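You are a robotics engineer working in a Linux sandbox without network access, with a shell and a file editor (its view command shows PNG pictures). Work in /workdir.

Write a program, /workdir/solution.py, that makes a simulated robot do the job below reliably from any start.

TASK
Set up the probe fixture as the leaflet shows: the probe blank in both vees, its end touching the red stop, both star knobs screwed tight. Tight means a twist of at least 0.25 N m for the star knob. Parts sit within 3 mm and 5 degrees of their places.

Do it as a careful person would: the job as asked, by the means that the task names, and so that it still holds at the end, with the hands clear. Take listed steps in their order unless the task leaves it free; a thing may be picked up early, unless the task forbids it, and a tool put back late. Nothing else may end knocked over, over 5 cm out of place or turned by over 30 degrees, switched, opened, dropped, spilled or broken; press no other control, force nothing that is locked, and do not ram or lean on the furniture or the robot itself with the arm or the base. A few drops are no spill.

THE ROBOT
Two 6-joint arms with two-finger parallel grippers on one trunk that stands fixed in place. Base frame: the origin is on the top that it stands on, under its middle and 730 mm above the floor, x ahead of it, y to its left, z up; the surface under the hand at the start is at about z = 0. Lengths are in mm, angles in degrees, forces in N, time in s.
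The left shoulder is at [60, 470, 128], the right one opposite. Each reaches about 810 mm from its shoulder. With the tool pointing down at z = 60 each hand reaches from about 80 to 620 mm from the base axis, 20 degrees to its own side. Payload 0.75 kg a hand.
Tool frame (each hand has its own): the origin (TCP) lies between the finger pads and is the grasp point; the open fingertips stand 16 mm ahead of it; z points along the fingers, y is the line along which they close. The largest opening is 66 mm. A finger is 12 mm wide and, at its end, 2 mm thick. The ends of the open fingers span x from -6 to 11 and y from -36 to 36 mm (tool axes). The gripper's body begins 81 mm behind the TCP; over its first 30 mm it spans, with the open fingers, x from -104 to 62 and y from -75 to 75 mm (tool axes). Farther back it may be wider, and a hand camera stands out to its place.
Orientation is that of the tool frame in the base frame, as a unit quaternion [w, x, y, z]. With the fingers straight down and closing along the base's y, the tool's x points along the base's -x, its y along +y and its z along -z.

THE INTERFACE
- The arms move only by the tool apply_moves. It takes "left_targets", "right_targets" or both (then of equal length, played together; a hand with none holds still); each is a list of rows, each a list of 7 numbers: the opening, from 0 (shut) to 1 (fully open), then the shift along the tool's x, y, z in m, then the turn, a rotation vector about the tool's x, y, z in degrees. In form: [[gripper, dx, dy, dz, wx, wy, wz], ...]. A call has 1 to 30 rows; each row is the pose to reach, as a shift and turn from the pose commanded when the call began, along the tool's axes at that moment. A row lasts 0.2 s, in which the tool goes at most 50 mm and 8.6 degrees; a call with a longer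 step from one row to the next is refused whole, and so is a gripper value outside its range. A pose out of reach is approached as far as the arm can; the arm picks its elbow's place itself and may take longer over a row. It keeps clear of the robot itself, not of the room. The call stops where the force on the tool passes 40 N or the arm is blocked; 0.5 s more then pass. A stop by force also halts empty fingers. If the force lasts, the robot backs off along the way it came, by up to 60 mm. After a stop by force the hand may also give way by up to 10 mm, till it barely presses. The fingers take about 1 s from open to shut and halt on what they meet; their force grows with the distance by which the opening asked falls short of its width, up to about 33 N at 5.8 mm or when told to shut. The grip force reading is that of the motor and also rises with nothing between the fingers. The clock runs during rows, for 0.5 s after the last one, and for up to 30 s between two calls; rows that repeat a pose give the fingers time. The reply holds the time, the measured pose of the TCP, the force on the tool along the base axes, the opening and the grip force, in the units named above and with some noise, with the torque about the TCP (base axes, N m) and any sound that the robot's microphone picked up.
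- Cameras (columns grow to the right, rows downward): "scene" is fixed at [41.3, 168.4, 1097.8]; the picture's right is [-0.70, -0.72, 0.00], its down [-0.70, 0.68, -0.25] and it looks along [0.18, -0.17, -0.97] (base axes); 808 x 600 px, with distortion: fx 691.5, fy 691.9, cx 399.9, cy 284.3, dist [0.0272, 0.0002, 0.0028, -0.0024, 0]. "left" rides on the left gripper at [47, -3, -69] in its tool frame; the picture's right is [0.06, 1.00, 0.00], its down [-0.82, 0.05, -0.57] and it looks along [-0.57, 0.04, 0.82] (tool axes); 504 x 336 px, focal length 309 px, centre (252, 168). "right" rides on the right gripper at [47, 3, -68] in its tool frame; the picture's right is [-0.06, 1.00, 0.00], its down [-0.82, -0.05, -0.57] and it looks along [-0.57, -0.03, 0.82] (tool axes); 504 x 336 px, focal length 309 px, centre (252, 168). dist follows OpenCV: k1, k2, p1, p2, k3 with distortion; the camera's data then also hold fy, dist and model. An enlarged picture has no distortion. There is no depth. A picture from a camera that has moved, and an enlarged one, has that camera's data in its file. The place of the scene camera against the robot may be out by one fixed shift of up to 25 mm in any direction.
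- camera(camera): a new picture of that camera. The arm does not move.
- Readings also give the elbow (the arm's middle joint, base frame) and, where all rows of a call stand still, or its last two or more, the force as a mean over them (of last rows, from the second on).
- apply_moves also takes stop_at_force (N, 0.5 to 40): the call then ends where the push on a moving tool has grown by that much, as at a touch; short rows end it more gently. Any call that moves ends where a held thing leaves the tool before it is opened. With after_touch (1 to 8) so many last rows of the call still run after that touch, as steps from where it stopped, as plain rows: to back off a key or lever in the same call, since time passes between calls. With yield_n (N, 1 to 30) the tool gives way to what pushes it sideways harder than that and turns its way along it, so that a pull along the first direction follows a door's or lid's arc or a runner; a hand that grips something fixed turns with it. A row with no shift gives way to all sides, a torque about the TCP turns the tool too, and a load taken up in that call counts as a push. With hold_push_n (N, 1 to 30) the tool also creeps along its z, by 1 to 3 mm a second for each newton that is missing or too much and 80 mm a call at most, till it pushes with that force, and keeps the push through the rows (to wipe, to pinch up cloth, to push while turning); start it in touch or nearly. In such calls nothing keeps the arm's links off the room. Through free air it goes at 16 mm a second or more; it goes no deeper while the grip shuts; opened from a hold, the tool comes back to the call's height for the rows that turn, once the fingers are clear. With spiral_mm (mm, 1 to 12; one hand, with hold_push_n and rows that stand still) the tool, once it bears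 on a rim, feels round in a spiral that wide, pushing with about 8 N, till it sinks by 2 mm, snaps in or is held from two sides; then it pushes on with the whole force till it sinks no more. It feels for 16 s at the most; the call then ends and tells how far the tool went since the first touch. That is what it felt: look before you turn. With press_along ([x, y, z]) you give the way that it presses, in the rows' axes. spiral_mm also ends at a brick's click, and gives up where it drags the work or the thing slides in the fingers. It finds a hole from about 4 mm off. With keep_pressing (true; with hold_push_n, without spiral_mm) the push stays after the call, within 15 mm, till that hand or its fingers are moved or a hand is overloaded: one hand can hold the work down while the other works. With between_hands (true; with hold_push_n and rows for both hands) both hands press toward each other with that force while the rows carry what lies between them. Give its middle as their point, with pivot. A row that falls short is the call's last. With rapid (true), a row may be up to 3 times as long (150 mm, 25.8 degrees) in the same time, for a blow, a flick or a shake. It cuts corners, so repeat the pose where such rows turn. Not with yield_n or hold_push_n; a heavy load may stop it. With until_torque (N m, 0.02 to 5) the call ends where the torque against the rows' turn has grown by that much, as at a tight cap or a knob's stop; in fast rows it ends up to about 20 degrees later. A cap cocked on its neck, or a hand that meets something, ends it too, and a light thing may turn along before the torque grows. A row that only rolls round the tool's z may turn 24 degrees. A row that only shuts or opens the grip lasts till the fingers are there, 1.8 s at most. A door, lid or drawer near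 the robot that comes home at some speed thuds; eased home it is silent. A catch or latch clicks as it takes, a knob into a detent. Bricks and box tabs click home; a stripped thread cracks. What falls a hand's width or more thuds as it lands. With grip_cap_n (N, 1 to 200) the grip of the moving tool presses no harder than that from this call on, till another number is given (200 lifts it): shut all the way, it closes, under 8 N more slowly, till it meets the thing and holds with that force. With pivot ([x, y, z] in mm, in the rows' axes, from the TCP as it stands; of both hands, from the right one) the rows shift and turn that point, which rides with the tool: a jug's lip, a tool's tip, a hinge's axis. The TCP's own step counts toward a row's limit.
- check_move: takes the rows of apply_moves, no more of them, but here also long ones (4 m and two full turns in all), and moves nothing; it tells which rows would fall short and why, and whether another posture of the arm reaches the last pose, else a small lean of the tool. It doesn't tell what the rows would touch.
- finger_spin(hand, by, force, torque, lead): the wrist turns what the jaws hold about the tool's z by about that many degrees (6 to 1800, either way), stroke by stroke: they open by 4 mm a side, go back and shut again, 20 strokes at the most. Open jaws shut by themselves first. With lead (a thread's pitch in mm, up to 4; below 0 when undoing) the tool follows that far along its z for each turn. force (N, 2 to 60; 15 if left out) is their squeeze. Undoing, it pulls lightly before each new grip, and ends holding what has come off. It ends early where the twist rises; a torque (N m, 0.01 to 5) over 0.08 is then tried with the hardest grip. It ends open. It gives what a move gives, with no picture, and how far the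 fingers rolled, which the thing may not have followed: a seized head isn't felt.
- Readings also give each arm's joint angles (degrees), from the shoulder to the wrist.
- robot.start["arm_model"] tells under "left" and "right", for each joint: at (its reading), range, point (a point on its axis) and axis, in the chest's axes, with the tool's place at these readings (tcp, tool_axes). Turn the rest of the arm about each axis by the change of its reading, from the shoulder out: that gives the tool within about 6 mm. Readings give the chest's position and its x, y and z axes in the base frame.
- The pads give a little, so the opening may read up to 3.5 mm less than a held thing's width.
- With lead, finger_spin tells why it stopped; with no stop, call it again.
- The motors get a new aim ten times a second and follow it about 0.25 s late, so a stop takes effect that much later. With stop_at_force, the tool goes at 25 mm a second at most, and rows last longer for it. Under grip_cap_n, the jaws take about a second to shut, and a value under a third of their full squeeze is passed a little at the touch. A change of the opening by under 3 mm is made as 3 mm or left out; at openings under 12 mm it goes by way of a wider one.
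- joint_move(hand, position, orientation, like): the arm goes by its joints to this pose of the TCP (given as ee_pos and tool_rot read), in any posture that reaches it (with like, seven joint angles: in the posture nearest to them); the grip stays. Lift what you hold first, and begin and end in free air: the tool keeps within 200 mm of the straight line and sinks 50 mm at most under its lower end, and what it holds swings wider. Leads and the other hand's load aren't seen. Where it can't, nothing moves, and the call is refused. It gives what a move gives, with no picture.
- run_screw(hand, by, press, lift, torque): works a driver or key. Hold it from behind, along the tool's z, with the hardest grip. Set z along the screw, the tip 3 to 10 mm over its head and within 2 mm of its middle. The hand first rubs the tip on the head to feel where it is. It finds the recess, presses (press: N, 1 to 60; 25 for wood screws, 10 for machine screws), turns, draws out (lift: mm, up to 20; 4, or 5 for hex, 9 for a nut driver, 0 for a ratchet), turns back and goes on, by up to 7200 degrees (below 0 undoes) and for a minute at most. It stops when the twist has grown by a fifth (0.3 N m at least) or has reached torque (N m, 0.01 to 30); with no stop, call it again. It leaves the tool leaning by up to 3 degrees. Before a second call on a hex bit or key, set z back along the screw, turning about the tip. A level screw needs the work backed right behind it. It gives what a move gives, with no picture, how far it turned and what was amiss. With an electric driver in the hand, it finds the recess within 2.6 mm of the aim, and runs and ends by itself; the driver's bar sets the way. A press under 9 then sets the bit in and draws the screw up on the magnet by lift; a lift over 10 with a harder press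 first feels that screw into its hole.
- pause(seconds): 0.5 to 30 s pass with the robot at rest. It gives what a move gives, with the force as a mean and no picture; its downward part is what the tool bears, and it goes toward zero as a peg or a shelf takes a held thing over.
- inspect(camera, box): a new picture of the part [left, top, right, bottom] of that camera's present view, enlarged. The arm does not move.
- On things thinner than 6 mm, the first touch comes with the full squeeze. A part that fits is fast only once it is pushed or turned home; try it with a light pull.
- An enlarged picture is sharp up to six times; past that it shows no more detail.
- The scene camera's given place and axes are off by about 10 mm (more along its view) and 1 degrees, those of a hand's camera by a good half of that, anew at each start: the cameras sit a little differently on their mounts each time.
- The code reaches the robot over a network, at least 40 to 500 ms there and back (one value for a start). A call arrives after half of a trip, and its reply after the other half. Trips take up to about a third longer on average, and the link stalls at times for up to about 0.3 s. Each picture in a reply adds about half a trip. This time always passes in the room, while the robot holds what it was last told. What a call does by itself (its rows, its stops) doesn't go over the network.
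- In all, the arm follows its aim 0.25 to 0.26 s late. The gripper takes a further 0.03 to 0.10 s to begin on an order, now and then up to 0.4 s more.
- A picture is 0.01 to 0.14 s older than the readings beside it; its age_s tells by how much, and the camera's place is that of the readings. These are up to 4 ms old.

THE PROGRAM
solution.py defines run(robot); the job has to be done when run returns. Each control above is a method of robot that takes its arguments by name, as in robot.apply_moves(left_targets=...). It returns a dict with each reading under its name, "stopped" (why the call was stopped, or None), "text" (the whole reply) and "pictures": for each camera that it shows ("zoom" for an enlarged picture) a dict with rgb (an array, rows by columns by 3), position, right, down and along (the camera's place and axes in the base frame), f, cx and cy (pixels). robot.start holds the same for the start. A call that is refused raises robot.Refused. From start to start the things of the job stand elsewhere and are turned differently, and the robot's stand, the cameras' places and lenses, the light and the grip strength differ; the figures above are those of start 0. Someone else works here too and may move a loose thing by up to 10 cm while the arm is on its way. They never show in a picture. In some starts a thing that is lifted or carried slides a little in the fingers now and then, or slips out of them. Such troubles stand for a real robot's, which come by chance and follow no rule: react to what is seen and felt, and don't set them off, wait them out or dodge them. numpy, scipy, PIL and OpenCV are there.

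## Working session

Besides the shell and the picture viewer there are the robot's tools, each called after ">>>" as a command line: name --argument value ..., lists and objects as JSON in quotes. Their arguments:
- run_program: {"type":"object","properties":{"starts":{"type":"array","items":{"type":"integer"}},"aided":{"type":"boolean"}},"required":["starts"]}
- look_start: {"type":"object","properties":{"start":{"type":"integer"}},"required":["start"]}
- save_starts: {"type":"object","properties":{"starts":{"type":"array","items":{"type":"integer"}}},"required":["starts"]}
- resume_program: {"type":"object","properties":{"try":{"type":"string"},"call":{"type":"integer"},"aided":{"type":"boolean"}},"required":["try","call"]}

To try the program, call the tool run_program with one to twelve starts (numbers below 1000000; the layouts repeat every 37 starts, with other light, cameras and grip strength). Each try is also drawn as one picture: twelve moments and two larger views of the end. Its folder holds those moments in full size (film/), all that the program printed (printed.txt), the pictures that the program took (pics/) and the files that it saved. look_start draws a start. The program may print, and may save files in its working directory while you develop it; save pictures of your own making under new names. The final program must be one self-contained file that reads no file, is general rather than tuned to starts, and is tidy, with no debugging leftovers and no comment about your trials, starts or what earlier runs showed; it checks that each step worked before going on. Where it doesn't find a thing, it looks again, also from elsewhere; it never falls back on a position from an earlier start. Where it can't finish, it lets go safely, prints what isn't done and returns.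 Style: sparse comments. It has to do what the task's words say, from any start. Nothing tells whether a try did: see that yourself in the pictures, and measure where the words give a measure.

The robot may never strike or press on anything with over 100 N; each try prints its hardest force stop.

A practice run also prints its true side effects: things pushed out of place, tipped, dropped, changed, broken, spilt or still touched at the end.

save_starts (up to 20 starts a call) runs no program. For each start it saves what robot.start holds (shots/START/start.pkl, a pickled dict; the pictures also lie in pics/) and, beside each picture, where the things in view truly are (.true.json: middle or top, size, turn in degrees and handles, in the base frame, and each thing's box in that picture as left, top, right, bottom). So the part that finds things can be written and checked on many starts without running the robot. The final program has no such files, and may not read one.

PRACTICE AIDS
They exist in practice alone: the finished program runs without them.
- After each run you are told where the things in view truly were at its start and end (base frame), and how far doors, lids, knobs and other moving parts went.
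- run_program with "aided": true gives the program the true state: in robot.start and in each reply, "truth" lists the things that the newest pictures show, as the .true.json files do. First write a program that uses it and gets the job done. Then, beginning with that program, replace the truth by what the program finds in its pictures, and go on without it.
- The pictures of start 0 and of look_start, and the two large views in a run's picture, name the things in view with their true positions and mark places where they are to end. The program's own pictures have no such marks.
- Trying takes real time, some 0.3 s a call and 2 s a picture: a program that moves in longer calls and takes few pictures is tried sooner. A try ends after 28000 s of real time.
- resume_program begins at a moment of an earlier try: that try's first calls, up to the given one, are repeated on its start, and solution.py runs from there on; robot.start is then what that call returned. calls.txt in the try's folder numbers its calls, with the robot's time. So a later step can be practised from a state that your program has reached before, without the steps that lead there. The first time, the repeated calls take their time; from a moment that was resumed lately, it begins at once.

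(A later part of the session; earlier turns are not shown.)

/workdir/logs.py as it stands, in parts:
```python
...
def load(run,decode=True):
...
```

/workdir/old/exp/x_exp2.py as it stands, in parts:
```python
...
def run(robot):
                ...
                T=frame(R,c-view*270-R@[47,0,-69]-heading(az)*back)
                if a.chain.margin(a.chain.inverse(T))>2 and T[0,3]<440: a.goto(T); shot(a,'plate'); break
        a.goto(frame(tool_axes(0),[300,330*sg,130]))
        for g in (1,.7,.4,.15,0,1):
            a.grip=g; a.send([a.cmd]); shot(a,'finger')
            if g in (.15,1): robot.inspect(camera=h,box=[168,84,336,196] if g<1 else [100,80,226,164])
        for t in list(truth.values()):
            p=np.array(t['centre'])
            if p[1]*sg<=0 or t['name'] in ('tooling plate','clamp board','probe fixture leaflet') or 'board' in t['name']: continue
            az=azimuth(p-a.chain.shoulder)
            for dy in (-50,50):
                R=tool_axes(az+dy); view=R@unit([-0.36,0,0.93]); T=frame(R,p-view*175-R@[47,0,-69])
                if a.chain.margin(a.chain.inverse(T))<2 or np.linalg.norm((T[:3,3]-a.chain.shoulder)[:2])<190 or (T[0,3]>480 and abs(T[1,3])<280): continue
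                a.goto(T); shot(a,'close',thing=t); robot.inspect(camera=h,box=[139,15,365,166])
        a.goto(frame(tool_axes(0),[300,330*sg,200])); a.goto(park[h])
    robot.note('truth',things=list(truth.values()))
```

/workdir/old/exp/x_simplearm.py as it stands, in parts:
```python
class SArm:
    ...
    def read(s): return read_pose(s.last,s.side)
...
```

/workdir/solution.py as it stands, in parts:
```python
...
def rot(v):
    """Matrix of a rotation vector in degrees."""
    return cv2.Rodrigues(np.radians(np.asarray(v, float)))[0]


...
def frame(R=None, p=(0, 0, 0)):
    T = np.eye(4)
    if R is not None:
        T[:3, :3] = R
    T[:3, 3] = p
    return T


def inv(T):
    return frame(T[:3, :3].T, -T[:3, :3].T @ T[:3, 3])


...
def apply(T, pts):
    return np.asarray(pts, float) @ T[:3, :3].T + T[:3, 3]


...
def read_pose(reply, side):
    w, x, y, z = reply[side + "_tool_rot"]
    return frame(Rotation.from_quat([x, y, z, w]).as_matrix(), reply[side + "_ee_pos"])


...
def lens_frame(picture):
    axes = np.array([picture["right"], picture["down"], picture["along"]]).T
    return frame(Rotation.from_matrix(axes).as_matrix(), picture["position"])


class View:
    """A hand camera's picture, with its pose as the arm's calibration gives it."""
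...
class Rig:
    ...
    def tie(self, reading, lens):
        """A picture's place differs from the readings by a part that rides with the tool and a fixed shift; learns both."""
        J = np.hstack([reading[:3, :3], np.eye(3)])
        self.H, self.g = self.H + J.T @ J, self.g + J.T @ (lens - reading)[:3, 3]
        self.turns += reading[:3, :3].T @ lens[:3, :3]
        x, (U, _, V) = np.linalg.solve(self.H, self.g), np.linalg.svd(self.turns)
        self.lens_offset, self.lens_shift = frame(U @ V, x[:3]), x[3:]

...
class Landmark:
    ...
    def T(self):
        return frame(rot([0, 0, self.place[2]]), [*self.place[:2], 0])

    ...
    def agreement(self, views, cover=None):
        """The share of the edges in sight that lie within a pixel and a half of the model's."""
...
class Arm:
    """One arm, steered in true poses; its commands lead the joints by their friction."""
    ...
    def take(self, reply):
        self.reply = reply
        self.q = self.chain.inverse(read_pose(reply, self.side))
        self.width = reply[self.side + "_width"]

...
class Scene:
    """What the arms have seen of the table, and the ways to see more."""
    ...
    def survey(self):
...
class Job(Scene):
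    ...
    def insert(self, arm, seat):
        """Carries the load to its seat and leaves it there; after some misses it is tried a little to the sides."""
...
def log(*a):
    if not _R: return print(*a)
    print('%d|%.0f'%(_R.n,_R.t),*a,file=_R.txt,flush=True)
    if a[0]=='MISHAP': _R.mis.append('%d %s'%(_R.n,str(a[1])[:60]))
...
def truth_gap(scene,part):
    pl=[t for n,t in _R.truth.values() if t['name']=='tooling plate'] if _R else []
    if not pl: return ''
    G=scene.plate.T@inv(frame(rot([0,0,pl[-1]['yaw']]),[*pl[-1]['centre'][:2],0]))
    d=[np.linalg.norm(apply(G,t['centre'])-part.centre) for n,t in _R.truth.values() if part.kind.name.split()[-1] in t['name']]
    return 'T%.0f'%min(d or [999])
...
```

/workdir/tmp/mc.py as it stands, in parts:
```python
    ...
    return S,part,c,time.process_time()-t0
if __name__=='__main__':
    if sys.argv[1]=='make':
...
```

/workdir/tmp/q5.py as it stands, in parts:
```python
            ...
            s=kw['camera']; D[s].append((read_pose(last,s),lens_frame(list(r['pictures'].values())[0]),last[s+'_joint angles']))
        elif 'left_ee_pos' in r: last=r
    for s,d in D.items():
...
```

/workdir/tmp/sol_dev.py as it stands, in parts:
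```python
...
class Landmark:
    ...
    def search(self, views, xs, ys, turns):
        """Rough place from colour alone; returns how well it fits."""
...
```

```bash
cd /workdir && grep -n "plate\|board\|fingers\|^[0-9]*|[0-9]* plan" runs/020_start17/log.txt | cut -c1-160 | head -90; cat src/c_calib.py
```

```text
1:42|63 board [381.12 374.78   1.09] 0.9634146341463414
2:81|122 board [ 357.46 -253.33    0.16] 0.8529411764705882
3:81|122 plate [289.33 107.88 372.23] 0.8970013037809648
4:94|159 fingers 0.15719264418264986 [ 0.44  0.28 -1.41]
5:108|182 fingers 0.19493673928042765 [-0.07 -0.04 -1.6 ]
34:115|228 plan dowel pin left cost 0.0 tilts 0 0  [245.78  54.51   8.  ]
41:130|253   plate agreement 0.67
50:147|286 plan dowel pin left cost 0.0 tilts 0 0  [238.86  87.77   8.  ]
57:162|305   plate agreement 0.71
66:178|332 plan dowel pin left cost 0.0 tilts 0 0  [343.71  74.79   8.  ]
73:193|350   plate agreement 0.78
81:208|374 plan dowel pin left cost 0.2 tilts 10 10  [336.8  108.04   8.  ]
88:223|393   plate agreement 0.84
96:238|418 plan vee block left cost 3.0 tilts 0 0 relay [181. -59.   0.]
106:262|460 plan vee block left cost 0.0 tilts 0 0  [242.34  71.05  22.  ]
113:277|477   plate agreement 0.71
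122:293|504 plan vee block left cost 0.0 tilts 0 0  [340.25  91.35  22.  ]
129:308|524   plate agreement 0.84
137:324|554 plan height setter right cost 0.2 tilts 10 10  [177.31 113.71  10.  ]
144:339|573   plate agreement 0.00
145:347|588 plate [271.05 102.74 372.  ] 0.6497797356828194
154:365|620 plan end stop right cost 1.9 tilts 30 30  [384.14 101.2   10.  ]
161:380|642   plate agreement 0.71
169:395|666 plan heel post right cost 0.9 tilts 20 20  [212.2  139.32  10.  ]
176:410|684   plate agreement 0.78
185:427|713 plan heel post right cost 3.6 tilts 40 40  [310.05 160.13  10.  ]
192:443|736   plate agreement 0.64
200:456|752   plate agreement 0.79
210:479|799 plan probe blank left cost 0.1 tilts 0 0  [171.9   56.32  43.3 ]
218:495|822   plate agreement 0.73
239:536|886 plan strap clamp right cost 0.9 tilts 10 10  [219.43 105.27  45.3 ]
246:552|908   plate agreement 0.71
257:572|943 plan strap clamp left cost 3.9 tilts 27 0  [317.24 125.98  45.3 ]
262:584|973 plan strap clamp left cost 3.9 tilts 27 0  [317.24 125.98  45.3 ]
269:600|997   plate agreement 0.00
270:608|1013 plate [286.08 105.84 371.76] 0.47058823529411764
277:620|1032   plate agreement 0.74
283:629|1043   plate agreement 0.74
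289:638|1054   plate agreement 0.74
295:647|1064   plate agreement 0.74
301:656|1075   plate agreement 0.70
311:676|1107 plan strap clamp left cost 0.0 tilts 0 0  [332.38 128.73  45.3 ]
318:691|1127   plate agreement 0.67
327:708|1156 plan washer right cost 2.3 tilts 20 20  [233.65 112.29  56.3 ]
334:723|1174   plate agreement 0.50
364:760|1254 plan washer right cost 2.3 tilts 20 20  [233.69 112.27  56.3 ]
371:775|1271   plate agreement 0.47
393:820|1356 plan washer left cost 0.8 tilts 0 0  [233.72 112.28  56.3 ]
400:835|1377   plate agreement 0.68


PLATE_HALF, PLATE_TOP = (130, 65), 22.0
BOARD_HALF, BOARD_TOP = (130.3, 125.3), 9.0
HOLES = np.array([(-50, -42), (-50, -8), (50, -42), (50, -8), (-105, 30), (110.3, -25), (-50, 48), (50, 48)], float)
STUDS, STUD_TOP = np.array([(-50, 17), (50, 17)], float), 52.0


class Rig:
    """An arm's true geometry: joint offsets, sag under gravity, the camera's mount, link lengths and the base's seat."""

    SPREAD = np.array([2, 1, 1, 4, 3, 3, 0.08, 0.15, 0.5, 0.4, 0.7, 0.7, 0.7, 7, 7, 7, 1, 1, 0.3, 0.3, 1, 1, 1.5])

    def __init__(self, start, side):
        self.side = side
        self.chain = Chain(start["arm_model"][side], np.array(start["chest position"]))
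        self.given_mount = inv(read_pose(start, side)) @ lens_frame(start["pictures"][side])
        self.H, self.g, self.turns = np.diag([0, 0, 0, 0.02, 0.02, 0.02]), np.zeros(6), np.zeros((3, 3))
        self.tie(read_pose(start, side), lens_frame(start["pictures"][side]))
        self.mat = np.zeros(3, np.float32)
        self.fingers_seen = False
        self.set_errors(np.zeros(len(self.SPREAD)))

    def tie(self, reading, lens):
        """A picture's place differs from the readings by a part that rides with the tool and a fixed shift; learns both."""
        J = np.hstack([reading[:3, :3], np.eye(3)])
        self.H, self.g = self.H + J.T @ J, self.g + J.T @ (lens - reading)[:3, 3]
        self.turns += reading[:3, :3].T @ lens[:3, :3]
        x, (U, _, V) = np.linalg.solve(self.H, self.g), np.linalg.svd(self.turns)
        self.lens_offset, self.lens_shift = frame(U @ V, x[:3]), x[3:]

    def joints_at(self, lens):
        return self.chain.inverse(shifted(lens, -self.lens_shift) @ inv(self.lens_offset))

    def set_errors(self, x):
        self.errors = x
        self.bracket = frame(rot(x[10:13]) @ self.given_mount[:3, :3], self.given_mount[:3, 3] + x[13:16])
        if not self.fingers_seen:
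            self.mount = self.bracket
        self.real = copy.copy(self.chain)
        self.real.upper += x[16]
        self.real.fore += x[17]
        R = rot([x[18], x[19], 0])
        self.seat = frame(R, self.chain.shoulder - R @ self.chain.shoulder + x[20:])

    def weight_torques(self, q):
        origins, axes, T = self.chain.links(q)
        masses = ((0.8, (origins[1] + origins[2]) / 2, 1), (0.65, (origins[2] + origins[3]) / 2, 2),
                  (0.9, origins[3] + 75 * T[:3, 2], 4))
        lever = np.array([sum(m * (p - origins[j]) for m, p, last in masses if last >= j) for j in range(1, 5)])
        return 9.8e-3 * (lever[:, 0] * axes[1:5, 1] - lever[:, 1] * axes[1:5, 0])

    def slack(self, q):
        return self.errors[:6] + np.r_[0, self.errors[6:10] * self.weight_torques(q), 0]

    def camera_pose(self, q):
        return self.seat @ self.real.forward(q + self.slack(q)) @ self.bracket

    def true_pose(self, q):
        return self.camera_pose(q) @ inv(self.mount)

    def rough_joints(self, T):
        return self.real.inverse(inv(self.seat) @ T @ self.mount @ inv(self.bracket)) - self.errors[:6]

    def joints_for(self, T):
        """The readings at which the tool truly has this pose."""
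        q = self.rough_joints(T)
        return q + self.errors[:6] - self.slack(q)

    def twists(self, q):
        """The camera's turn about the origin and its shift for each error."""
        def turns(axes, points):
            return np.hstack([axes, np.radians(np.cross(points, axes))])

        def shifts(axes):
            return np.hstack([np.zeros_like(axes), axes])

        origins, axes, T = self.real.links(q + self.slack(q))
        joints = turns(axes, origins)
        return np.vstack([joints, joints[1:5] * self.weight_torques(q)[:, None],
                          turns(T[:3, :3].T, (T @ self.bracket)[:3, 3]), shifts(T[:3, :3].T),
                          shifts(np.array([unit(origins[2] - origins[1]), axes[3]])),
                          turns(np.eye(3)[:2], origins[0]), shifts(np.eye(3))]).T

    def locate_fingers(self, views):
        """Finds the camera's place against the fingers; returns the misfit in pixels."""
        prior, moved = np.diag(np.array([0.25, 0.25, 1, 1.2, 1.2, 1.5]) ** -2), np.zeros(6)
        self.mount, self.fingers_seen = self.bracket, True
        for reach in (25, 16, 10, 6, 4, 2, 2):
            H, g, misfit = prior.copy(), -prior @ moved, []
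            for view in views:
                view.set_pose(self.mount)
                X, t = finger_outline(view.width)
                uv, n = view.normals(X, t)
                zoom, noise = view.f / LENS, max(0.4, reach / 5)
                offset, strength = view.find_edges(uv, n, reach * zoom, np.tile([1.0, 0, 0], (len(X), 1)), masked=False)
                good = (strength > 0.25) & (uv > 3).all(1) & (uv < np.array(view.rgb.shape[1::-1]) - 4).all(1)
                J, r = -view.slopes(X[good], n[good], view.eye) / zoom, offset[good] / zoom
                w = pull(r, noise) * 0.1 / noise ** 2
                H, g = H + J.T @ (J * w[:, None]), g + J.T @ (w * r)
                misfit += np.abs(r).tolist()
            d = np.linalg.solve(H, g)
            self.mount, moved = nudged(self.mount, d, self.mount[:3, 3]), moved + d
        for view in views:
            view.refresh()
        return np.median(misfit) if len(misfit) > 30 * len(views) else np.inf


class Landmark:
    """A flat slab on the table: the plate or a parts board."""

    def __init__(self, name, half, top, colour, holes=(), studs=()):
        self.name, self.half, self.top, self.colour, self.holes, self.studs = name, np.array(half, float), top, colour, holes, studs
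        self.place = None

    @property
    def T(self):
        return frame(rot([0, 0, self.place[2]]), [*self.place[:2], 0])

    def covers(self, X, margin=0.0):
        return (np.abs(apply(inv(self.T), X)[..., :2]) < self.half + margin).all(-1)

    def outline(self, eye, fine):
        eye = apply(inv(self.T), eye)
        corners = self.half * [(-1, -1), (1, -1), (1, 1), (-1, 1)]
        pieces = []
        for a, b in zip(corners, np.roll(corners, -1, 0)):
            facing = (eye[:2] - a) @ [b[1] - a[1], a[0] - b[0]] > 0
            z = self.top - 0.7 if not facing else self.top - 1.3 if len(self.holes) else 1.4
            X, t = segment([*a, z], [*b, z], 7)
            pieces.append((X, t, np.zeros(len(X), bool)))
        for hole in self.holes if fine else ():
            pieces.append((*circle([*hole, self.top - 0.6], 4.15, 12), np.ones(12, bool)))
        for stud in self.studs if fine else ():
            X, t = circle([*stud, self.top + STUD_TOP - 1], 4, 20)
            far = (X[:, :2] - stud) @ unit(eye[:2] - stud) < 0.7
            pieces.append((X[far], t[far], np.ones(far.sum(), bool)))
        return joined(pieces)

    def observe(self, view, reach, cover=None):
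        """Model points, the image points that match them, the image normals, and the share of points that found a match."""
        X, t, hole = self.outline(view.eye, reach < 6)
        W = apply(self.T, X)
        uv, n = view.normals(W, t @ self.T[:3, :3].T)
        keep = view.clear(uv) & ((W - view.eye) @ view.T[:3, 2] > 30) & (np.linalg.norm(W - view.eye, axis=1) < 520)
        if cover is not None and keep.any():
            keep[keep] = ~cover(view.eye, W[keep])
        X, uv, n, hole = X[keep], uv[keep], n[keep], hole[keep]
        if len(X) < 6:
            return None
        if reach < 6:
            onto_wood = (is_wood(view.tones(uv + 7 * n)) > 0.5) & (self.colour is not is_wood)
            rise = np.where(hole[:, None], [1, 0, 0], np.where(onto_wood[:, None], [0, 3, 0], [0, -3, 0]))
            offset, strength = view.find_edges(uv, n, reach, rise)
            onto_mat = is_mat(view.tones(uv + n * (offset[:, None] + 4))) > 0.5
            good = (strength > 0.1) & (hole | onto_wood | onto_mat)
        else:
            offsets = np.arange(-reach - 5, reach + 6)
            line = uv[:, None] + n[:, None] * offsets[:, None]
            seen, clear = view.tones(line), view.clear(line)
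            inner, outer = (ndimage.uniform_filter1d(kind(seen) * clear, 5, 1) for kind in (self.colour, is_mat))
            fit = inner[:, 2:-8] * outer[:, 8:-2]
            j = (fit * np.exp(-0.5 * (offsets[5:-5] / reach) ** 2)).argmax(1)
            offset, good = offsets[5:-5][j], fit[np.arange(len(j)), j] > 0.4
        if good.sum() < 6:
            return None
        return X[good], (uv + n * offset[:, None])[good], n[good], good.mean()

    def agreement(self, views, cover=None):
        """The share of the edges in sight that lie within a pixel and a half of the model's."""
        met, total = 0.0, 5.0
        for view in views:
            seen = self.observe(view, 3, cover)
            if seen:
                X, uv, n, share = seen
                met += (np.abs(((view.project(apply(self.T, X)) - uv) * n).sum(1)) < 1.5).sum()
                total += len(X) / share
        return met / total

    def search(self, views, xs, ys, turns):
        """Rough place from colour alone; returns how well it fits."""
        step = 5
        grid = np.stack([*np.meshgrid(np.arange(xs[0] - 170, xs[1] + 170, step), np.arange(ys[0] - 170, ys[1] + 170, step))], -1)
        X = np.concatenate([grid, np.full_like(grid[..., :1], self.top)], -1).astype(float)
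        own, mat, seen = np.zeros((3, *X.shape[:2]), np.float32)
        for view in views:
            uv = view.project(X)
            clear = view.clear(uv) & (np.linalg.norm(X - view.eye, axis=-1) < 520)
            t = view.tones(uv)
            own += clear * self.colour(t) * (t[..., 0] > 3.7)
            mat += clear * is_mat(t)
            seen += clear
        own, mat = own / (seen + 0.3), mat / (seen + 0.3)
        local = np.stack(np.meshgrid(*[np.arange(-34, 35) * step] * 2), -1)
        best = -1
        for turn in turns:
            out = (np.abs(local @ rot([0, 0, turn])[:2, :2]) - self.half).max(-1)
            inside, ring = ((m / m.sum()).astype(np.float32) for m in (out < 0, (out > 0) & (out < 20)))
            score = cv2.matchTemplate(own - mat, inside, cv2.TM_CCORR) + cv2.matchTemplate(mat - own, ring, cv2.TM_CCORR)
            j, i = np.unravel_index(score.argmax(), score.shape)
            if score[j, i] > best:
                best, self.place = score[j, i], np.array([*grid[j + 34, i + 34], turn], float)
        return best


def plate_mark():
    return Landmark("plate", PLATE_HALF, PLATE_TOP, is_grey, HOLES, STUDS)


def pull(residual, scale):
    return 1 / (1 + (residual / scale) ** 2)


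class Calibration:
    """Fits both arms' errors and the landmarks' places to all that was seen of the landmarks and fingers."""

    PLAY = np.array([0.04] * 3 + [0.15] * 3)

    def __init__(self, rigs):
        self.rigs, self.sightings = rigs, {}

    def measure(self, views, reach, marks, cover=None):
        for view in views:
            for mark in marks:
                seen = mark.observe(view, reach, cover)
                self.sightings.pop((view, mark), None)
                if seen:
                    self.sightings[view, mark] = seen[:3]

    def solve(self, scale, rounds=2):
        views, marks = (list(dict.fromkeys(key[k] for key in self.sightings)) for k in (0, 1))
        m = len(Rig.SPREAD)
        size = 2 * m + 3 * len(marks)
        slots = {rig: slice(m * k, m * k + m) for k, rig in enumerate(self.rigs)}
        slots.update({mark: slice(2 * m + 3 * k, 2 * m + 3 * k + 3) for k, mark in enumerate(marks)})
        for _ in range(rounds):
            H, g = np.eye(size) * 1e-4, np.zeros(size)
            for rig in self.rigs:
                H[slots[rig], slots[rig]] += np.diag(rig.SPREAD ** -2.0)
                g[slots[rig]] -= rig.errors / rig.SPREAD ** 2
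            twists = {view: view.rig.twists(view.q) for view in views}
            for (view, mark), (X, uv, n) in self.sightings.items():
                W = apply(mark.T, X)
                r = ((view.project(W) - uv) * n).sum(1)
                A = view.slopes(W, n, view.eye)
                w = pull(r, scale) * 0.3 / scale ** 2
                N, b = A.T @ (A * w[:, None]), A.T @ (w * r)
                soften = np.linalg.inv(np.eye(6) + N * self.PLAY ** 2)
                B = np.zeros((6, size))
                B[:, slots[view.rig]] = -twists[view]
                B[:, slots[mark]] = np.array([[0, 0, 0, 1, 0, 0], [0, 0, 0, 0, 1, 0], [0, 0, 1, *np.radians(np.cross(mark.T[:3, 3], UP))]]).T
                B[3:] += np.radians(np.cross(B[:3].T, view.eye)).T
                H += B.T @ soften @ N @ B
                g -= B.T @ soften @ b
            d = np.linalg.solve(H, g)
            for rig in self.rigs:
                rig.set_errors(rig.errors + d[slots[rig]])
            for mark in marks:
                mark.place = mark.place + d[slots[mark]]
            for view in views:
                view.set_pose(view.rig.camera_pose(view.q))

    def settle(self, views, reaches, marks, cover=None):
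        for reach in reaches:
            self.measure(views, reach, marks, cover)
            self.solve(max(0.5, reach / 4))
            for view in views:
                view.refresh()

    def forget(self, views):
        self.sightings = {key: seen for key, seen in self.sightings.items() if key[0] not in views}


def learn_mat_colour(views):
    t = np.concatenate([tones(view.rgb[::6, ::6]).reshape(-1, 3) for view in views])
    t = t[t[:, 0] > 3.9]
    green = t[t[:, 1] < np.percentile(t[:, 1], 10) + 0.1]
    views[0].rig.mat = np.array([0, *np.median(green[:, 1:], 0)], np.float32)
```

```bash
cd /workdir && cat state_at.py replay.py tmp/st.py; cat logs.py | head -60; grep -H "plate \[" runs/0{16,17,18,20}_start*/log.txt | awk -F: '{print $1}' | sort | uniq -c | awk '$1>1'
```

```text
"""replay a run's own program up to the first plan at or after each given call; saves the job there"""
import sys,os,pickle,glob
from logs import load
RUN=sys.argv[1]; CALLS=[int(a) for a in sys.argv[2:]]
d=sorted(glob.glob(f'/workdir/runs/{RUN}*'),key=len)[0]
L=[e for e in load(RUN,False) if not e[1].startswith('note')]
os.makedirs('/workdir/tmp/rp'+RUN,exist_ok=True); os.chdir('/workdir/tmp/rp'+RUN)
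exec(open(d+'/solution.py').read())
exec(open('/workdir/src/state.py').read())
def dec(r):
    r=dict(r); r['pictures']={c:dict(p,rgb=cv2.imdecode(p['rgb'],-1)) for c,p in r['pictures'].items()}; return r
class Fake:
    class Refused(Exception): pass
    def __init__(s): s.start=dec(L[0][3]); s.i=0
    def __getattr__(s,name):
        def call(**kw):
            if s.i+1>=len(L): sys.exit()
            if L[s.i+1][0]!=_R.n: raise s.Refused('replayed refusal')
            s.i+=1; assert L[s.i][1]==name,(s.i,name,L[s.i][1]); return dec(L[s.i][3])
        return call
JOB=[]; _ji=Job.__init__
def ji(s,r): JOB.append(s); _ji(s,r)
Job.__init__=ji
note=note_fit=lambda *a,**k:None
Rec.put=lambda s,name,kw,r: None
_pt=plan_transfer
def plan_transfer(arms,terrain,mat,part,seat):
    if _R.n>=CALLS[0]:
        save_state(JOB[0],f'{d}/state{_R.n}.pkl',(part,seat)); print('saved',_R.n); CALLS.pop(0)
        if not CALLS: sys.exit()
    return _pt(arms,terrain,mat,part,seat)
run(Fake())
"""replay a run's own program on its log; dumps states at gauges/engage and checkpoints of the job"""
import sys,os,pickle,zlib,inspect,glob
from logs import load
RUN=sys.argv[1]
d=sorted(glob.glob(f'/workdir/runs/{RUN}*'),key=len)[0]
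L=[e for e in load(RUN,False) if not e[1].startswith('note')]
os.makedirs('/workdir/tmp/rp'+RUN,exist_ok=True); os.chdir('/workdir/tmp/rp'+RUN)
exec(open(d+'/solution.py').read())
exec(open('/workdir/src/state.py').read())
def dec(r):
    r=dict(r); r['pictures']={c:dict(p,rgb=cv2.imdecode(p['rgb'],-1)) for c,p in r['pictures'].items()}; return r
class Fake:
    class Refused(Exception): pass
    def __init__(s): s.start=dec(L[0][3]); s.i=0
    def __getattr__(s,name):
        def call(**kw):
            if s.i+1>=len(L): sys.exit()
            if L[s.i+1][0]!=_R.n: raise s.Refused('replayed refusal')
            s.i+=1; assert L[s.i][1]==name,(s.i,name,L[s.i][1]); return dec(L[s.i][3])
        return call
out=open(d+'/trace.pkl','wb')
JOB=[]
_ji=Job.__init__
def ji(s,r): JOB.append(s); _ji(s,r)
Job.__init__=ji
def note(name,**kw):
    job=JOB[0]
    if job.plate is None: return
    stack=[f.function for f in inspect.stack(0)]
    arm=job.busy
    if arm is None: return
    rec=dict(n=_R.n,name=name,stack=stack[1:8],plate=job.plate.T,side=arm.side,q=arm.q,pose=arm.pose,cam=arm.rig.camera_pose(arm.q),mount=arm.rig.mount,errors=arm.rig.errors,
             load=arm.held and (arm.held.kind.name,arm.held.T),width=arm.width)
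    f=inspect.currentframe()
    while f:
        if f.f_code.co_name in('engage','insert') and 'goal' in f.f_locals: rec['goal']=f.f_locals['goal']
        if f.f_code.co_name=='engage': rec['k']=f.f_locals.get('k'); rec['offset']=f.f_locals.get('offset')
        f=f.f_back
    if name=='fit': rec['where']=kw['where']; rec['T']=kw['T']; rec['kind']=kw['kind']
    pickle.dump(rec,out); out.flush()
Rec.put=lambda s,name,kw,r: None
_p=Job.persist
def persist(s,tries,step,*det):
    if step.__name__=='tighten' or step.__name__=='install' and det[0] in (STRAP,KNOB): save_state(s,f'{d}/state{_R.n}.pkl',det)
    return _p(s,tries,step,*det)
Job.persist=persist
run(Fake())
import sys,types,pickle; sys.path.insert(0,'/workdir')
exec(open('/workdir/solution.py').read()); exec(open('/workdir/src/state.py').read())
def state(run,n): return load_state(f'/workdir/runs/{run}/state{n}.pkl',types.SimpleNamespace())
import pickle,cv2,glob
def load(run,decode=True):
    d=sorted(glob.glob(f'/workdir/runs/{run}*'),key=len)[0]
    out=[]
    with open(d+'/log.pkl','rb') as f:
        while True:
            try: e=pickle.load(f)
            except Exception: break
            if decode:
                for p in e[3].get('pictures',{}).values(): p['rgb']=cv2.imdecode(p['rgb'],cv2.IMREAD_UNCHANGED)
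            out.append(e)
    return out
      3 runs/017_start30/log.txt
      3 runs/020_start17/log.txtgrep: runs/016_start*/log.txt: No such file or directory
```

```bash
cd /workdir && for d in runs/0{17,18,20}_start*; do echo -n "$d: "; grep "plate agreement" $d/log.txt | awk '{printf "%s ", $NF}'; echo; done | cut -c6-220
```

```text
017_start0: 0.72 0.83 0.69 0.75 0.63 0.79 0.27 0.76 0.71 0.88 0.78 0.75 0.69 0.81 0.81 0.89 0.78 0.87 0.75 0.85 
017_start1: 0.70 0.71 0.74 0.80 0.67 0.68 0.78 0.80 0.68 0.59 0.80 0.76 0.77 0.75 0.76 0.31 0.85 0.75 0.64 
017_start10: 0.74 0.69 0.81 0.80 0.85 0.82 0.39 0.64 0.71 0.70 0.81 0.76 0.83 0.71 0.84 0.85 0.88 0.87 0.81 
017_start14: 0.64 0.83 0.69 0.88 0.83 0.79 0.79 0.35 0.80 0.86 0.55 0.79 0.55 0.76 0.85 0.91 0.86 0.75 0.86 
017_start22: 0.46 
017_start28: 0.82 0.84 0.82 0.86 0.71 0.80 0.82 0.88 0.88 0.88 0.82 0.78 0.91 0.69 0.72 0.80 0.86 0.89 0.84 
017_start30: 0.78 0.85 0.78 0.87 0.68 0.83 0.58 0.62 0.75 0.84 0.71 0.38 0.40 
017_start32: 0.87 0.83 
017_start34: 0.74 0.68 0.73 0.89 0.85 0.88 0.30 0.73 0.64 0.56 0.80 0.77 0.75 0.76 0.82 0.85 0.92 0.65 0.81 
017_start36: 0.76 0.80 0.88 0.74 0.78 0.69 0.82 0.52 0.78 0.74 0.47 0.75 0.81 0.67 0.74 0.86 0.82 0.81 0.79 0.75 0.78 
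017_start4: 0.90 0.87 0.80 0.88 0.89 0.80 0.71 0.68 0.74 0.67 0.79 0.81 0.80 0.80 0.78 0.86 0.85 0.70 0.88 
017_start9: 0.53 0.66 0.76 0.68 0.77 0.81 0.79 0.64 0.56 0.60 0.64 0.75 0.58 0.80 0.85 0.77 0.74 0.69 0.84 0.88 0.69 0.84 
018_start11: 0.58 0.90 0.76 0.82 0.64 0.77 0.54 0.74 0.84 0.78 0.75 0.80 0.84 0.80 0.82 0.71 0.77 0.88 0.74 0.88 
018_start16: 0.74 0.76 0.73 0.84 0.81 0.78 0.78 0.85 0.91 0.67 0.87 0.54 0.79 0.58 0.84 0.81 0.77 0.67 0.76 0.75 0.65 0.82 0.86 0.84 0.70 0.81 
018_start2: 0.85 0.87 0.69 0.88 0.84 0.84 0.89 0.56 0.61 0.83 0.56 0.82 0.75 0.60 0.67 0.67 0.69 0.69 0.67 0.72 0.84 0.67 0.88 
018_start22: 0.75 0.80 0.89 0.90 0.62 0.71 0.71 0.88 0.73 0.79 0.78 0.75 0.82 0.81 0.81 0.71 0.69 0.76 0.60 0.87 0.86 0.83 0.83 
018_start3: 0.79 0.78 0.86 0.86 0.87 0.67 0.83 0.80 0.90 0.87 0.91 0.80 0.88 0.85 0.80 0.75 0.86 0.89 0.77 0.77 
018_start30: 0.81 0.69 0.89 0.80 0.86 0.68 0.83 0.57 0.38 0.65 0.59 0.82 0.74 0.42 0.61 0.81 0.88 0.88 0.78 0.84 0.78 0.72 0.80 
018_start31: 0.72 0.88 0.78 0.86 0.72 0.84 0.68 0.90 0.90 0.90 0.90 0.91 0.90 0.90 0.67 0.71 0.81 0.77 0.73 0.71 0.73 0.67 0.85 0.68 0.83 
018_start32: 0.87 0.88 0.64 
018_start5: 0.71 0.86 0.65 0.80 0.67 0.81 0.74 0.74 0.34 0.64 0.71 0.80 0.81 0.61 0.65 0.88 0.88 0.88 0.77 0.83 0.80 
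018_start6: 0.65 0.86 0.83 0.83 0.71 0.87 0.46 0.88 0.73 0.84 0.80 0.80 0.78 0.81 0.68 0.82 0.88 0.83 0.83 
018_start7: 0.87 0.83 0.77 0.73 0.81 0.80 0.54 0.86 0.91 0.82 0.86 0.85 0.83 0.81 0.75 0.87 0.87 0.76 0.86 0.80 
018_start8: 0.52 0.64 0.80 0.76 0.80 0.58 
020_start12: 0.66 0.86 0.77 0.85 0.68 0.73 0.81 0.87 0.87 0.66 0.80 0.60 0.84 0.71 0.85 0.55 0.81 0.68 0.82 
020_start13: 0.74 0.79 0.76 0.81 0.84 0.85 0.72 0.79 0.82 0.67 0.85 0.41 0.80 0.70 0.74 0.75 0.77 0.89 0.67 0.83 0.73 0.67 0.81 
020_start15: 0.54 0.43 0.60 0.66 0.67 0.72 0.57 0.71 0.69 0.85 0.84 0.85 0.65 0.81 0.82 0.74 0.76 0.79 0.76 0.78 0.83 0.90 0.87 0.88 
020_start17: 0.67 0.71 0.78 0.84 0.71 0.84 0.00 0.71 0.78 0.64 0.79 0.73 0.71 0.00 0.74 0.74 0.74 0.74 0.70 0.67 0.50 0.47 0.68 
020_start19: 0.82 0.70 0.91 0.75 0.89 0.54 0.64 0.47 0.67 0.82 0.80 0.78 0.81 0.77 0.84 0.82 0.71 0.86 0.75 0.81 
020_start20: 0.84 0.82 0.72 0.76 0.73 0.76 0.82 0.89 0.74 0.84 0.85 0.85 0.81 0.53 0.82 0.77 0.75 0.65 0.81 0.89 0.85 0.74 0.82 
020_start23: 0.71 0.88 0.93 0.91 0.77 0.81 0.79 0.79 0.79 0.79 0.75 0.81 0.77 0.81 0.85 0.71 0.88 0.76 0.88 
020_start24: 0.71 0.65 0.78 0.71 0.86 0.84 0.71 0.82 0.84 0.73 0.75 0.79 0.88 0.88 0.67 0.77 0.79 0.86 0.80 0.75 0.79 0.83 0.78 0.83 
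020_start27: 0.88 0.79 0.79 0.88 0.65 0.82 0.84 0.87 0.76 0.60 0.66 0.75 0.71 0.64 0.81 0.85 0.89 0.84 0.56 0.85 
020_start32: 0.86 0.84 0.66 0.59 0.64 0.59 0.62 0.77 0.35 0.87 0.80 0.72 0.79 0.75 0.77 0.87 0.83 0.84 0.80 0.82 0.88 
020_start33: 0.85 0.76 0.90 0.78 0.74 0.83 0.76 0.82 0.83 0.81 0.19 0.88 0.73 0.80 0.77 0.67 0.75 0.83 0.87 0.85 0.88 0.85 
020_start8: 0.62 0.56 0.76 0.67 0.58 0.74 0.80 0.81 0.87 0.83 0.80 0.70 0.79 0.75 0.68 0.70 0.73 0.81 0.79 0.79 0.67 0.78 0.74 0.83 0.73 0.74 0.73 0.69 0.79 0.75 
```

```bash
cd /workdir && grep "plate \[" runs/017_start30/log.txt; cat > tmp/sv.py <<'EOF'
"""offline survey calibration on logged pictures with the current build"""
import sys,os,pickle,glob
sys.path.insert(0,'/workdir')
exec(open('/workdir/solution.py').read())
def entries(run,most=135):
    d=sorted(glob.glob(f'/workdir/runs/{run}*'),key=len)[0]; out=[]
    with open(d+'/log.pkl','rb') as f:
        while True:
            try: e=pickle.load(f)
            except Exception: break
            if most and e[0]>most: break
            if not e[1].startswith('note'): out.append(e)
    return out
def dec(r):
    r=dict(r); r['pictures']={c:dict(p,rgb=cv2.imdecode(p['rgb'],-1)) for c,p in r['pictures'].items()}; return r
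class Done(Exception): pass
def setup(run,most=135):
    L=entries(run,most)
    class Fake:
        class Refused(Exception): pass
        start=dec(L[0][3])
    pics={s:[e for e in L if e[1] in('camera','inspect') and e[2]['camera']==s] for s in('left','right')}
    readings={e[0]:e[3] for e in L}
    def look(arm,point=None,span=60):
        e=pics[arm.side].pop(0); r=dec(e[3])
        assert (e[1]=='camera')==(point is None),(e[0],e[1])
        n=e[0]
        while 'left_ee_pos' not in readings.get(n,{}) or n==e[0]: n-=1
        arm.take(readings[n]); p=r['pictures'][arm.side if point is None else 'zoom']
        arm.rig.tie(read_pose(arm.reply,arm.side),lens_frame(p))
        v=View(arm.rig,p,arm.width); v.n=e[0]; return v
    Arm.look=look; Arm.rebase=lambda s:None; Arm.send=lambda s,a:None
    Scene.travel=lambda *a,**k:None; Scene.park=lambda *a:None
    def sweep(s,arm,scatter=0):
        views=[arm.look()]
        while pics[arm.side] and pics[arm.side][0][0]-views[-1].n<=4 and len(views)<19: views.append(arm.look())
        return views
    Scene.sweep=sweep
    def stop(*a): raise Done
    Scene.spot=stop
    truth={}
    for e in L:
        for t in e[3].get('true',[]): truth.setdefault(t[0],t)
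    return Job(Fake()),truth
def report(job,truth):
    pl=truth['tooling plate']; G=frame(rot([0,0,pl[3]]),[*pl[1][:2],0])@inv(job.plate.T)
    out=[]
    for b,name in zip(job.boards,('vee block board','clamp board')):
        if name in truth: out.append((apply(G,b.T[:3,3])-truth[name][1])[:2].round(1))
    return out
if __name__=='__main__':
    quiet=len(sys.argv)>2
    if quiet: log=lambda *a:None
    for run_ in sys.argv[1:]:
        job,truth=setup(run_)
        try: job.survey()
        except Done: pass
        ag=[]
        for arm in job.arms:
            vs=list(dict.fromkeys(k[0] for k in job.calibration.sightings if k[0].rig is arm.rig))
            ag.append((round(job.plate.agreement(vs[:-3]),2),sum((v,job.plate) in job.calibration.sightings for v in vs)))
        print(run_,job.plate.place,report(job,truth),ag,flush=True)
EOF
export OMP_NUM_THREADS=1; time python tmp/sv.py 020_start17
```

```text
73|118 plate [281.41 157.65 360.7 ] 0.9233289646133683
704|1281 plate [281.38 157.66 360.8 ] 0.24476650563607086
712|1305 plate [281.35 157.92 360.61] 0.3037974683544304
board [381.12 374.78   1.09] 0.9634146341463414
board [ 357.46 -253.33    0.16] 0.8529411764705882
plate [289.33 107.88 372.23] 0.8970013037809648
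fingers 0.15719264418264986 [ 0.44  0.28 -1.41]
fingers 0.19493673928042765 [-0.07 -0.04 -1.6 ]
020_start17 [286.18 105.81 371.76] [array([ 1.4, -0.5]), array([-15.6,  -2.3])] [(np.float64(0.96), 17), (np.float64(0.39), 7)]
real	0m21.181s
user	0m17.312s
sys	0m1.523s
```

```bash
cd /workdir && export OMP_NUM_THREADS=1; R=$(cd runs; ls -d 017_* 018_* 020_* | tr '\n' ' '); A=$(echo $R | cut -d' ' -f1-18); B=$(echo $R | cut -d' ' -f19-); (python tmp/sv.py $A > tmp/sv_a.txt 2>&1 &) ; timeout 560 python tmp/sv.py $B > tmp/sv_b.txt 2>&1; sleep 5; cat tmp/sv_a.txt tmp/sv_b.txt | sed 's/np.float64//g; s/array//g'
```

```text
Traceback (most recent call last):
  File "/workdir/tmp/sv.py", line 56, in <module>
    try: job.survey()
         ~~~~~~~~~~^^
  File "<string>", line 1744, in survey
  File "<string>", line 1719, in find_fingers
  File "/workdir/tmp/sv.py", line 26, in look
    assert (e[1]=='camera')==(point is None),(e[0],e[1])
           ^^^^^^^^^^^^^^^^^^^^^^^^^^^^^^^^^
AssertionError: (86, 'inspect')
018_start31 [278.56 -34.62 508.71] [] [((0.95), 8), ((0.96), 17)]
018_start32 [251.11 -27.49 483.57] [] [((0.94), 10), ((0.97), 14)]
018_start5 [310.83 132.88 358.37] [] [((0.96), 16), ((0.89), 8)]
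018_start6 [287.75  56.23 630.51] [] [((0.95), 17), ((0.95), 12)]
018_start7 [273.31  82.37 372.51] [] [((0.97), 16), ((0.93), 8)]
018_start8 [313.54 121.15 704.88] [] [((0.9), 17), ((0.89), 6)]
020_start12 [254.87 105.75 388.58] [] [((0.98), 18), ((0.93), 8)]
020_start13 [289.22  83.35 398.25] [([ 0.7, -0.5]), ([-1.3, -0.3])] [((0.93), 20), ((0.96), 8)]
020_start15 [250.56   3.81 564.43] [] [((0.95), 10), ((0.96), 13)]
020_start17 [286.18 105.81 371.76] [([ 1.4, -0.5]), ([-15.6,  -2.3])] [((0.96), 17), ((0.39), 7)]
020_start19 [366.45  49.69 671.35] [([ 0.2, -0.2]), ([0.2, 0.5])] [((0.94), 17), ((0.9), 9)]
020_start20 [303.28  19.71 398.06] [] [((0.97), 12), ((0.91), 16)]
020_start23 [312.49  -3.53 689.96] [] [((0.96), 15), ((0.96), 10)]
020_start24 [366.87 -76.16 495.89] [] [((0.95), 10), ((0.97), 15)]
020_start27 [319.96   4.9  513.05] [] [((0.93), 13), ((0.96), 11)]
020_start32 [250.97 -27.53 483.56] [] [((0.93), 10), ((0.96), 14)]
020_start33 [253.99  76.26 477.32] [] [((0.94), 18), ((0.98), 9)]
020_start8 [313.65 121.18 704.91] [] [((0.9), 17), ((0.89), 6)]
```

```bash
cd /workdir && cat tmp/sv_a.txt | tail -3 | cut -c1-200; python - <<'EOF'
import re,glob,numpy as np
rows=[]
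for f in sorted(glob.glob('runs/0[12][780]_start*/log.txt')):
    kind=None
    for l in open(f):
        m=re.search(r'plan (\w+ ?\w*) (left|right)',l)
        if m: kind=m.group(1)
        m=re.search(r'down (\S+) (\S+) \[([^\]]*)\]',l)
        if m and 'set down' not in l:
            e=np.array(m.group(3).split(),float); rows.append((np.hypot(*e[:2]),f,kind,l.strip()))
rows.sort(reverse=True)
print(len(rows), np.percentile([r[0] for r in rows],[50,90,99]))
for r in rows[:26]: print('%.1f'%r[0],r[1][5:16],r[2],r[3][:100])
EOF
for s in 13 15; do grep -B8 -A12 "no longer" runs/020_start$s/log.txt | cut -c1-170; echo; done
```

```text
    assert (e[1]=='camera')==(point is None),(e[0],e[1])
           ^^^^^^^^^^^^^^^^^^^^^^^^^^^^^^^^^
AssertionError: (86, 'inspect')
1211 [0.40718546 0.89005618 3.18345131]
6.6 020_start17 washer 790|1293   down -5 -1 [ 6.47 -1.17  3.49] [5.6, 5.4, 2.1]
6.4 020_start17 washer 730|1185   down 0 -1 [ 6.38 -0.35  2.65] [3.1, -0.8, 3.7]
6.4 020_start17 washer 783|1284   down 2.5 -1 [ 6.35 -0.41  4.27] [3.8, 0.4, 3.5]
6.3 020_start17 washer 786|1288   down -2.5 -1 [6.28 0.56 4.14] [3.6, 1.8, 4.4]
6.2 020_start17 washer 788|1290   down 5 -1 [ 6.18 -0.28  4.31] [-0.1, -5.8, 0.5]
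5.2 020_start17 washer 782|1282   down 2.5 5 [ 5.14 -1.04  0.89] [3.6, 2.6, 3.7]
4.7 020_start17 washer 785|1286   down -2.5 5 [ 4.71 -0.02  1.98] [4.4, 8.2, 0.6]
4.5 020_start17 washer 729|1184   down 0 5 [4.38 0.98 1.14] [3.4, 3.7, 4.3]
4.3 020_start17 washer 780|1279   down 0 5 [4.2  0.98 3.08] [3.7, 2.1, 3.7]
4.0 017_start36 heel post 567|980   down -2.5 5 [-1.84  3.52  6.55] [-2.3, -4.2, 1.9]
3.6 020_start24 heel post 585|1098   down 2.5 5 [ 1.58 -3.2   5.93] [-1.8, 7.3, 3.8]
3.3 017_start36 heel post 561|971   down 0 5 [1.43 2.94 8.02] [4.6, 5.4, -0.2]
3.2 020_start24 heel post 567|1073   down 5 5 [ 2.01 -2.48  6.13] [-0.7, 6.1, 3.1]
3.1 017_start36 heel post 566|978   down -2.5 10 [-2.75  1.44  1.57] [4.1, 7.2, 0.6]
2.9 018_start30 washer 642|1099   down 5 10 [2.35 1.62 7.94] [-1.8, -8.1, 3.4]
2.8 020_start17 washer 779|1278   down 0 10 [2.68 0.71 1.19] [2.5, 5.0, 2.3]
2.7 020_start24 heel post 590|1106   down 5 5 [ 1.41 -2.31  5.82] [-0.9, 6.0, 2.0]
2.5 018_start30 washer 640|1096   down -2.5 10 [2.26 0.99 8.  ] [3.0, 7.3, 2.5]
2.4 020_start17 washer 728|1182   down 0 10 [2.31 0.73 0.77] [3.2, 5.0, 1.5]
2.4 018_start6/ height setter 327|591   down 0 -1 [1.45 1.86 7.48] [0.7, 1.6, 9.2]
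2.2 017_start36 end stop 492|862   down -2.5 10 [ 1.26 -1.84  2.17] [-4.0, -5.0, -0.3]
2.2 018_start30 washer 644|1102   down -5 10 [2.21 0.15 8.06] [2.8, 7.7, 2.1]
2.1 018_start6/ height setter 329|594   down 2.5 -1 [1.04 1.8  2.76] [2.2, 7.1, 1.6]
2.0 020_start8/ height setter 384|644   down 5 10 [-0.27  2.    3.66] [-0.1, 3.0, -0.2]
2.0 017_start36 heel post 563|974   down 2.5 10 [-0.6   1.88  1.65] [1.1, 1.6, 2.1]
1.7 020_start13 end stop 385|625   down 0 5 [1.21 1.22 1.59] [4.3, 8.2, 0.4]
414|677   over [-0.34  0.5   0.76]
415|678   in [-0.29 -0.04 -0.62] [-2.6, -3.6, 1.0]
416|680   down 0 -1 [-0.07  0.18  2.37] [0.6, 3.3, 1.3]
417|680   gauge 0 [0.54 0.54 0.55] [-0.04 -0.   -0.22] [ 0.03 -0.22  0.  ] w 14.6
422|688   seated heel post [ 0.05 -0.26  0.53] tilt 0.1 [0.81 0.81 0.52 0.43 0.32 0.81]
426|696 examine heel post [ 360.57 -183.95   30.55] moved [-0.08  0.08 -0.14] tilt 0 score 0.76 T1
426|696 plan heel post left cost 4.7 tilts 45 45  [298.82 152.06  10.  ]
430|707   near 40 [0.04 0.03 0.05] share 0.19
430|707 MISHAP the heel post is no longer where it was
436|720 examine heel post [ 360.56 -183.91   30.39] moved [-0.02  0.04 -0.16] tilt 0 score 0.79 T1
436|720 plan heel post left cost 4.8 tilts 45 45  [298.82 152.06  10.  ]
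440|732   near 40 [ 0.05 -0.01  0.06] share 0.18
443|735   near 14 [ 0.17 -0.01  0.08] share 0.23
445|738   at grasp [ 0.72 -0.55  0.98] opening 30
446|739   shut w 14.2 off 0.2 [ 0.05  0.   -0.17]
448|742   gauge 8 [0.54 0.83 0.83] [-1.1   0.08 -0.99] [0.01 0.9  0.01] w 14.2
451|746   gauge 0 [0.81 0.81 0.82] [ 0.5   0.1  -0.08] [-0.19  0.36  0.24] w 14.2
452|746   plate agreement 0.41
464|774   gauge 0 [0.79 0.79 0.79] [-0.19 -0.06  0.08] [ 0.2  -0.04 -0.17] w 14.6
466|778   over [-0.48 -0.91  1.13]
468|780   over [-0.35 -0.3   0.4 ]

498|803   down 0 5 [0.13 0.21 0.27] [0.3, 0.4, 1.0]
499|804   down 0 -1 [0.23 0.42 1.27] [0.0, 0.9, 8.0]
500|804   gauge 0 [0.59 0.59 0.59] [-0.05 -0.02  0.19] [0.06 0.37 0.  ] w 14.6
505|814   seated heel post [-0.25 -0.42  0.48] tilt 0.7 [0.68 0.68 0.52 0.36 0.3  0.68]
514|830 examine first probe blank [385.98 370.23  27.12] tilt 88 score 0.43
516|836 examine probe blank [384.57 368.15  30.71] moved [-0.29  0.89  0.13] tilt 90 score 0.46 T2
516|836 plan probe blank left cost 0.1 tilts 0 0  [337.2  70.8  43.3]
519|842   near 40 [ 0.06  0.09 -0.  ] share 0.21
519|842 MISHAP the probe blank is no longer where it was
528|855 examine first probe blank [385.   368.06  31.17] tilt 90 score 0.60
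530|861 examine probe blank [385.08 368.17  31.31] moved [0.5  0.02 0.59] tilt 90 score 0.52 T2
530|861 plan probe blank left cost 0.1 tilts 0 0  [337.2  70.8  43.3]
533|869   near 40 [0.03 0.17 0.03] share 0.49
536|872   near 14 [-0.03  0.74 -0.04] share 0.52
538|875   at grasp [-0.91 -0.71  1.08] opening 18
539|876   shut w 2.5 off 0.2 [-0.03  0.    0.15]
541|878   gauge 0 [0.66 0.66 0.67] [-0.36  0.05  0.54] [-0.01  0.54 -0.36] w 2.5
544|882   gauge 0 [0.47 0.47 0.55] [-0.09  0.01  0.01] [-0.   -0.08  0.01] w 2.5
545|882   plate agreement 0.74
547|886   over [ 0.88 -0.41  0.24]
548|887   in [ 0.44 -1.1   2.05] [-0.1, 1.2, 9.6]
```

```bash
cd /workdir && for d in runs/0{17,18,20}_start*; do awk -F'|' '$1>135' $d/log.txt | grep -h "spot " | awk -v d=$d '{k=$1; if(k!=last){print d, $0; last=k}}' | cut -c6-110 | head -4; done | head -60
```

```text
017_start0 325|683 spot height setter [ 301. -293.   21.] t90 s0.67 T3;
017_start14 247|425 spot dowel pin [184. 435.   4.] t90 s0.47 T2; [341. 308.  31.] t74 s0.19 T52;
017_start28 257|439 spot dowel pin [112. 353.  15.] t0 s0.64 T1; [203. 464.   4.] t90 s0.33 T109; [359. 1
017_start28 355|604 spot vee block [345. 173.  20.] t0 s0.78 T0; [368. 179.  19.] t6 s0.24 T23;
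017_start28 664|1094 spot washer [385. -54.   2.] t0 s0.69 T0; [378. -49.   8.] t16 s0.37 T11; [370. -53.
017_start30 239|441 spot dowel pin [512. 372.   7.] t90 s0.40 T234; [511. 357.   7.] t90 s0.36 T231; [520
017_start30 290|539 spot dowel pin [ 242. -357.   28.] t48 s0.27 T472; [ 197. -234.   13.] t90 s0.19 T351
017_start30 342|645 spot dowel pin [247. 341.  24.] t0 s0.46 T1; [520. 356.  11.] t65 s0.35 T238; [511. 3
017_start30 390|736 spot vee block [508. 372.  11.] t0 s0.65 T3; [510. 394.  11.] t180 s0.29 T25;
017_start32 220|399 spot dowel pin [ 89. 364.  15.] t0 s0.54 T0; [249. 240.  24.] t0 s0.42 T1; [461. 322.
017_start34 546|1014 spot strap clamp [ 223. -234.    4.] t175 s0.43 T7;
017_start34 563|1055 spot strap clamp [ 223. -233.    4.] t176 s0.38 T7;
017_start34 600|1128 spot strap clamp [ 223. -233.   11.] t36 s0.50 T2;
017_start36 310|533 spot vee block [506. 253.  13.] t12 s0.28 T4; [490. 246.  23.] t90 s0.19 T19; [293.  
017_start36 361|634 spot vee block [295.  41.  74.] t97 s0.25 T19;
017_start36 400|711 spot vee block [505. 253.  17.] t35 s0.70 T2; [488. 247.  22.] t99 s0.20 T20;
018_start22 549|910 spot heel post 14000 [212.  16.   8.] t90 s0.66 T1;
018_start32 279|530 spot dowel pin 14000 [292. 398.  16.] t6 s0.34 T50;
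018_start32 352|726 spot dowel pin 14000 [461. 322.  15.] t0 s0.37 T211;
018_start32 418|907 spot dowel pin 14000 [293. 399.  15.] t0 s0.36 T52;
018_start32 489|1118 spot dowel pin 14000 [461. 322.  15.] t0 s0.37 T211;
018_start8 369|699 spot vee block 14000 [297. 534.  19.] t83 s0.19 T279;
018_start8 448|940 spot vee block 14000 [452. 269.  10.] t176 s0.15 T17;
018_start8 523|1153 spot vee block 14000 [461. 291.  11.] t180 s0.16 T7;
018_start8 588|1340 spot vee block 50000 [ 40. 410.  27.] t84 s0.30 T334;
020_start17 755|1238 spot washer 14000 [343.  80.  50.] t28 s0.27 T90;
020_start17 816|1347 spot washer 14000 [296. 120.  24.] t0 s0.47 T1;
020_start17 913|1569 spot washer 14000 [543. -43.   9.] t41 s0.19 T297;
020_start17 947|1668 spot washer 14000 [543. -26.  11.] t42 s0.16 T288;
020_start23 238|406 spot dowel pin 14000 [297. 297.  23.] t0 s0.76 T1;
020_start24 210|422 spot dowel pin 14000 [376.  80.   2.] t91 s0.51 T3;
020_start24 848|1566 spot washer 14000 [ 406. -228.    8.] t45 s0.56 T2;
020_start32 293|529 spot dowel pin 14000 [461. 322.  15.] t0 s0.35 T211;
020_start33 520|862 spot probe blank 14000 [393. 363.  31.] t90 s0.55 T1;
```

```bash
cd /workdir && cat > tmp/mv.py <<'EOF'
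import sys,glob,pickle,re,numpy as np
for d in sorted(glob.glob('/workdir/runs/0[12][78 0]_start*')):
    if not glob.glob(d+'/log.pkl') or d.split('/')[-1][:3] not in sys.argv[1:]: continue
    first={}
    for l in open(d+'/log.txt'):
        m=re.match(r'(\d+)\|\d+ plan (\w+ ?\w*) (left|right)',l)
        if m: first.setdefault(m.group(2).split()[-1],int(m.group(1)))
    seen={}
    with open(d+'/log.pkl','rb') as f:
        while True:
            try: e=pickle.load(f)
            except Exception: break
            for name,c,tilt,yaw in e[3].get('true',[]):
                key=name.split()[-1]
                if e[0]>first.get(key,10000)+4: continue
                L=seen.setdefault(name,[])
                if not any(np.linalg.norm(np.subtract(c,p))<4 for n,p in L): L.append((e[0],c))
    N={'dowel pin':4,'dowelled vee block':2,'heel post':2,'strap clamp':2,'thick washer':2,'star knob':2}
    print(d[-11:],{k:v for k,v in seen.items() if len(v)>N.get(k,1) and (k in N or k in('end stop','height setter','probe blank','tooling plate','clamp board','vee block board'))},flush=True)
EOF
python tmp/mv.py 017 018 020 | cut -c1-260
```

```text
/017_start0 {'height setter': [(0, [346.0, -215.0, 26.0]), (313, [302.0, -294.0, 21.0])]}
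/017_start1 {}
017_start10 {}
017_start14 {}
017_start22 {}
017_start28 {}
017_start30 {'dowelled vee block': [(0, [501.0, 312.0, 11.0]), (0, [300.0, 262.0, 20.0]), (196, [506.0, 370.0, 11.0])]}
017_start32 {}
017_start34 {}
017_start36 {}
/017_start4 {}
/017_start9 {}
018_start11 {}
018_start16 {}
/018_start2 {}
018_start22 {}
/018_start3 {}
018_start30 {}
018_start31 {}
018_start32 {}
/018_start5 {}
/018_start6 {}
/018_start7 {}
/018_start8 {}
020_start12 {}
020_start13 {}
020_start15 {}
020_start17 {}
020_start19 {}
020_start20 {}
020_start23 {}
020_start24 {}
020_start27 {}
020_start32 {}
020_start33 {}
/020_start8 {}
```

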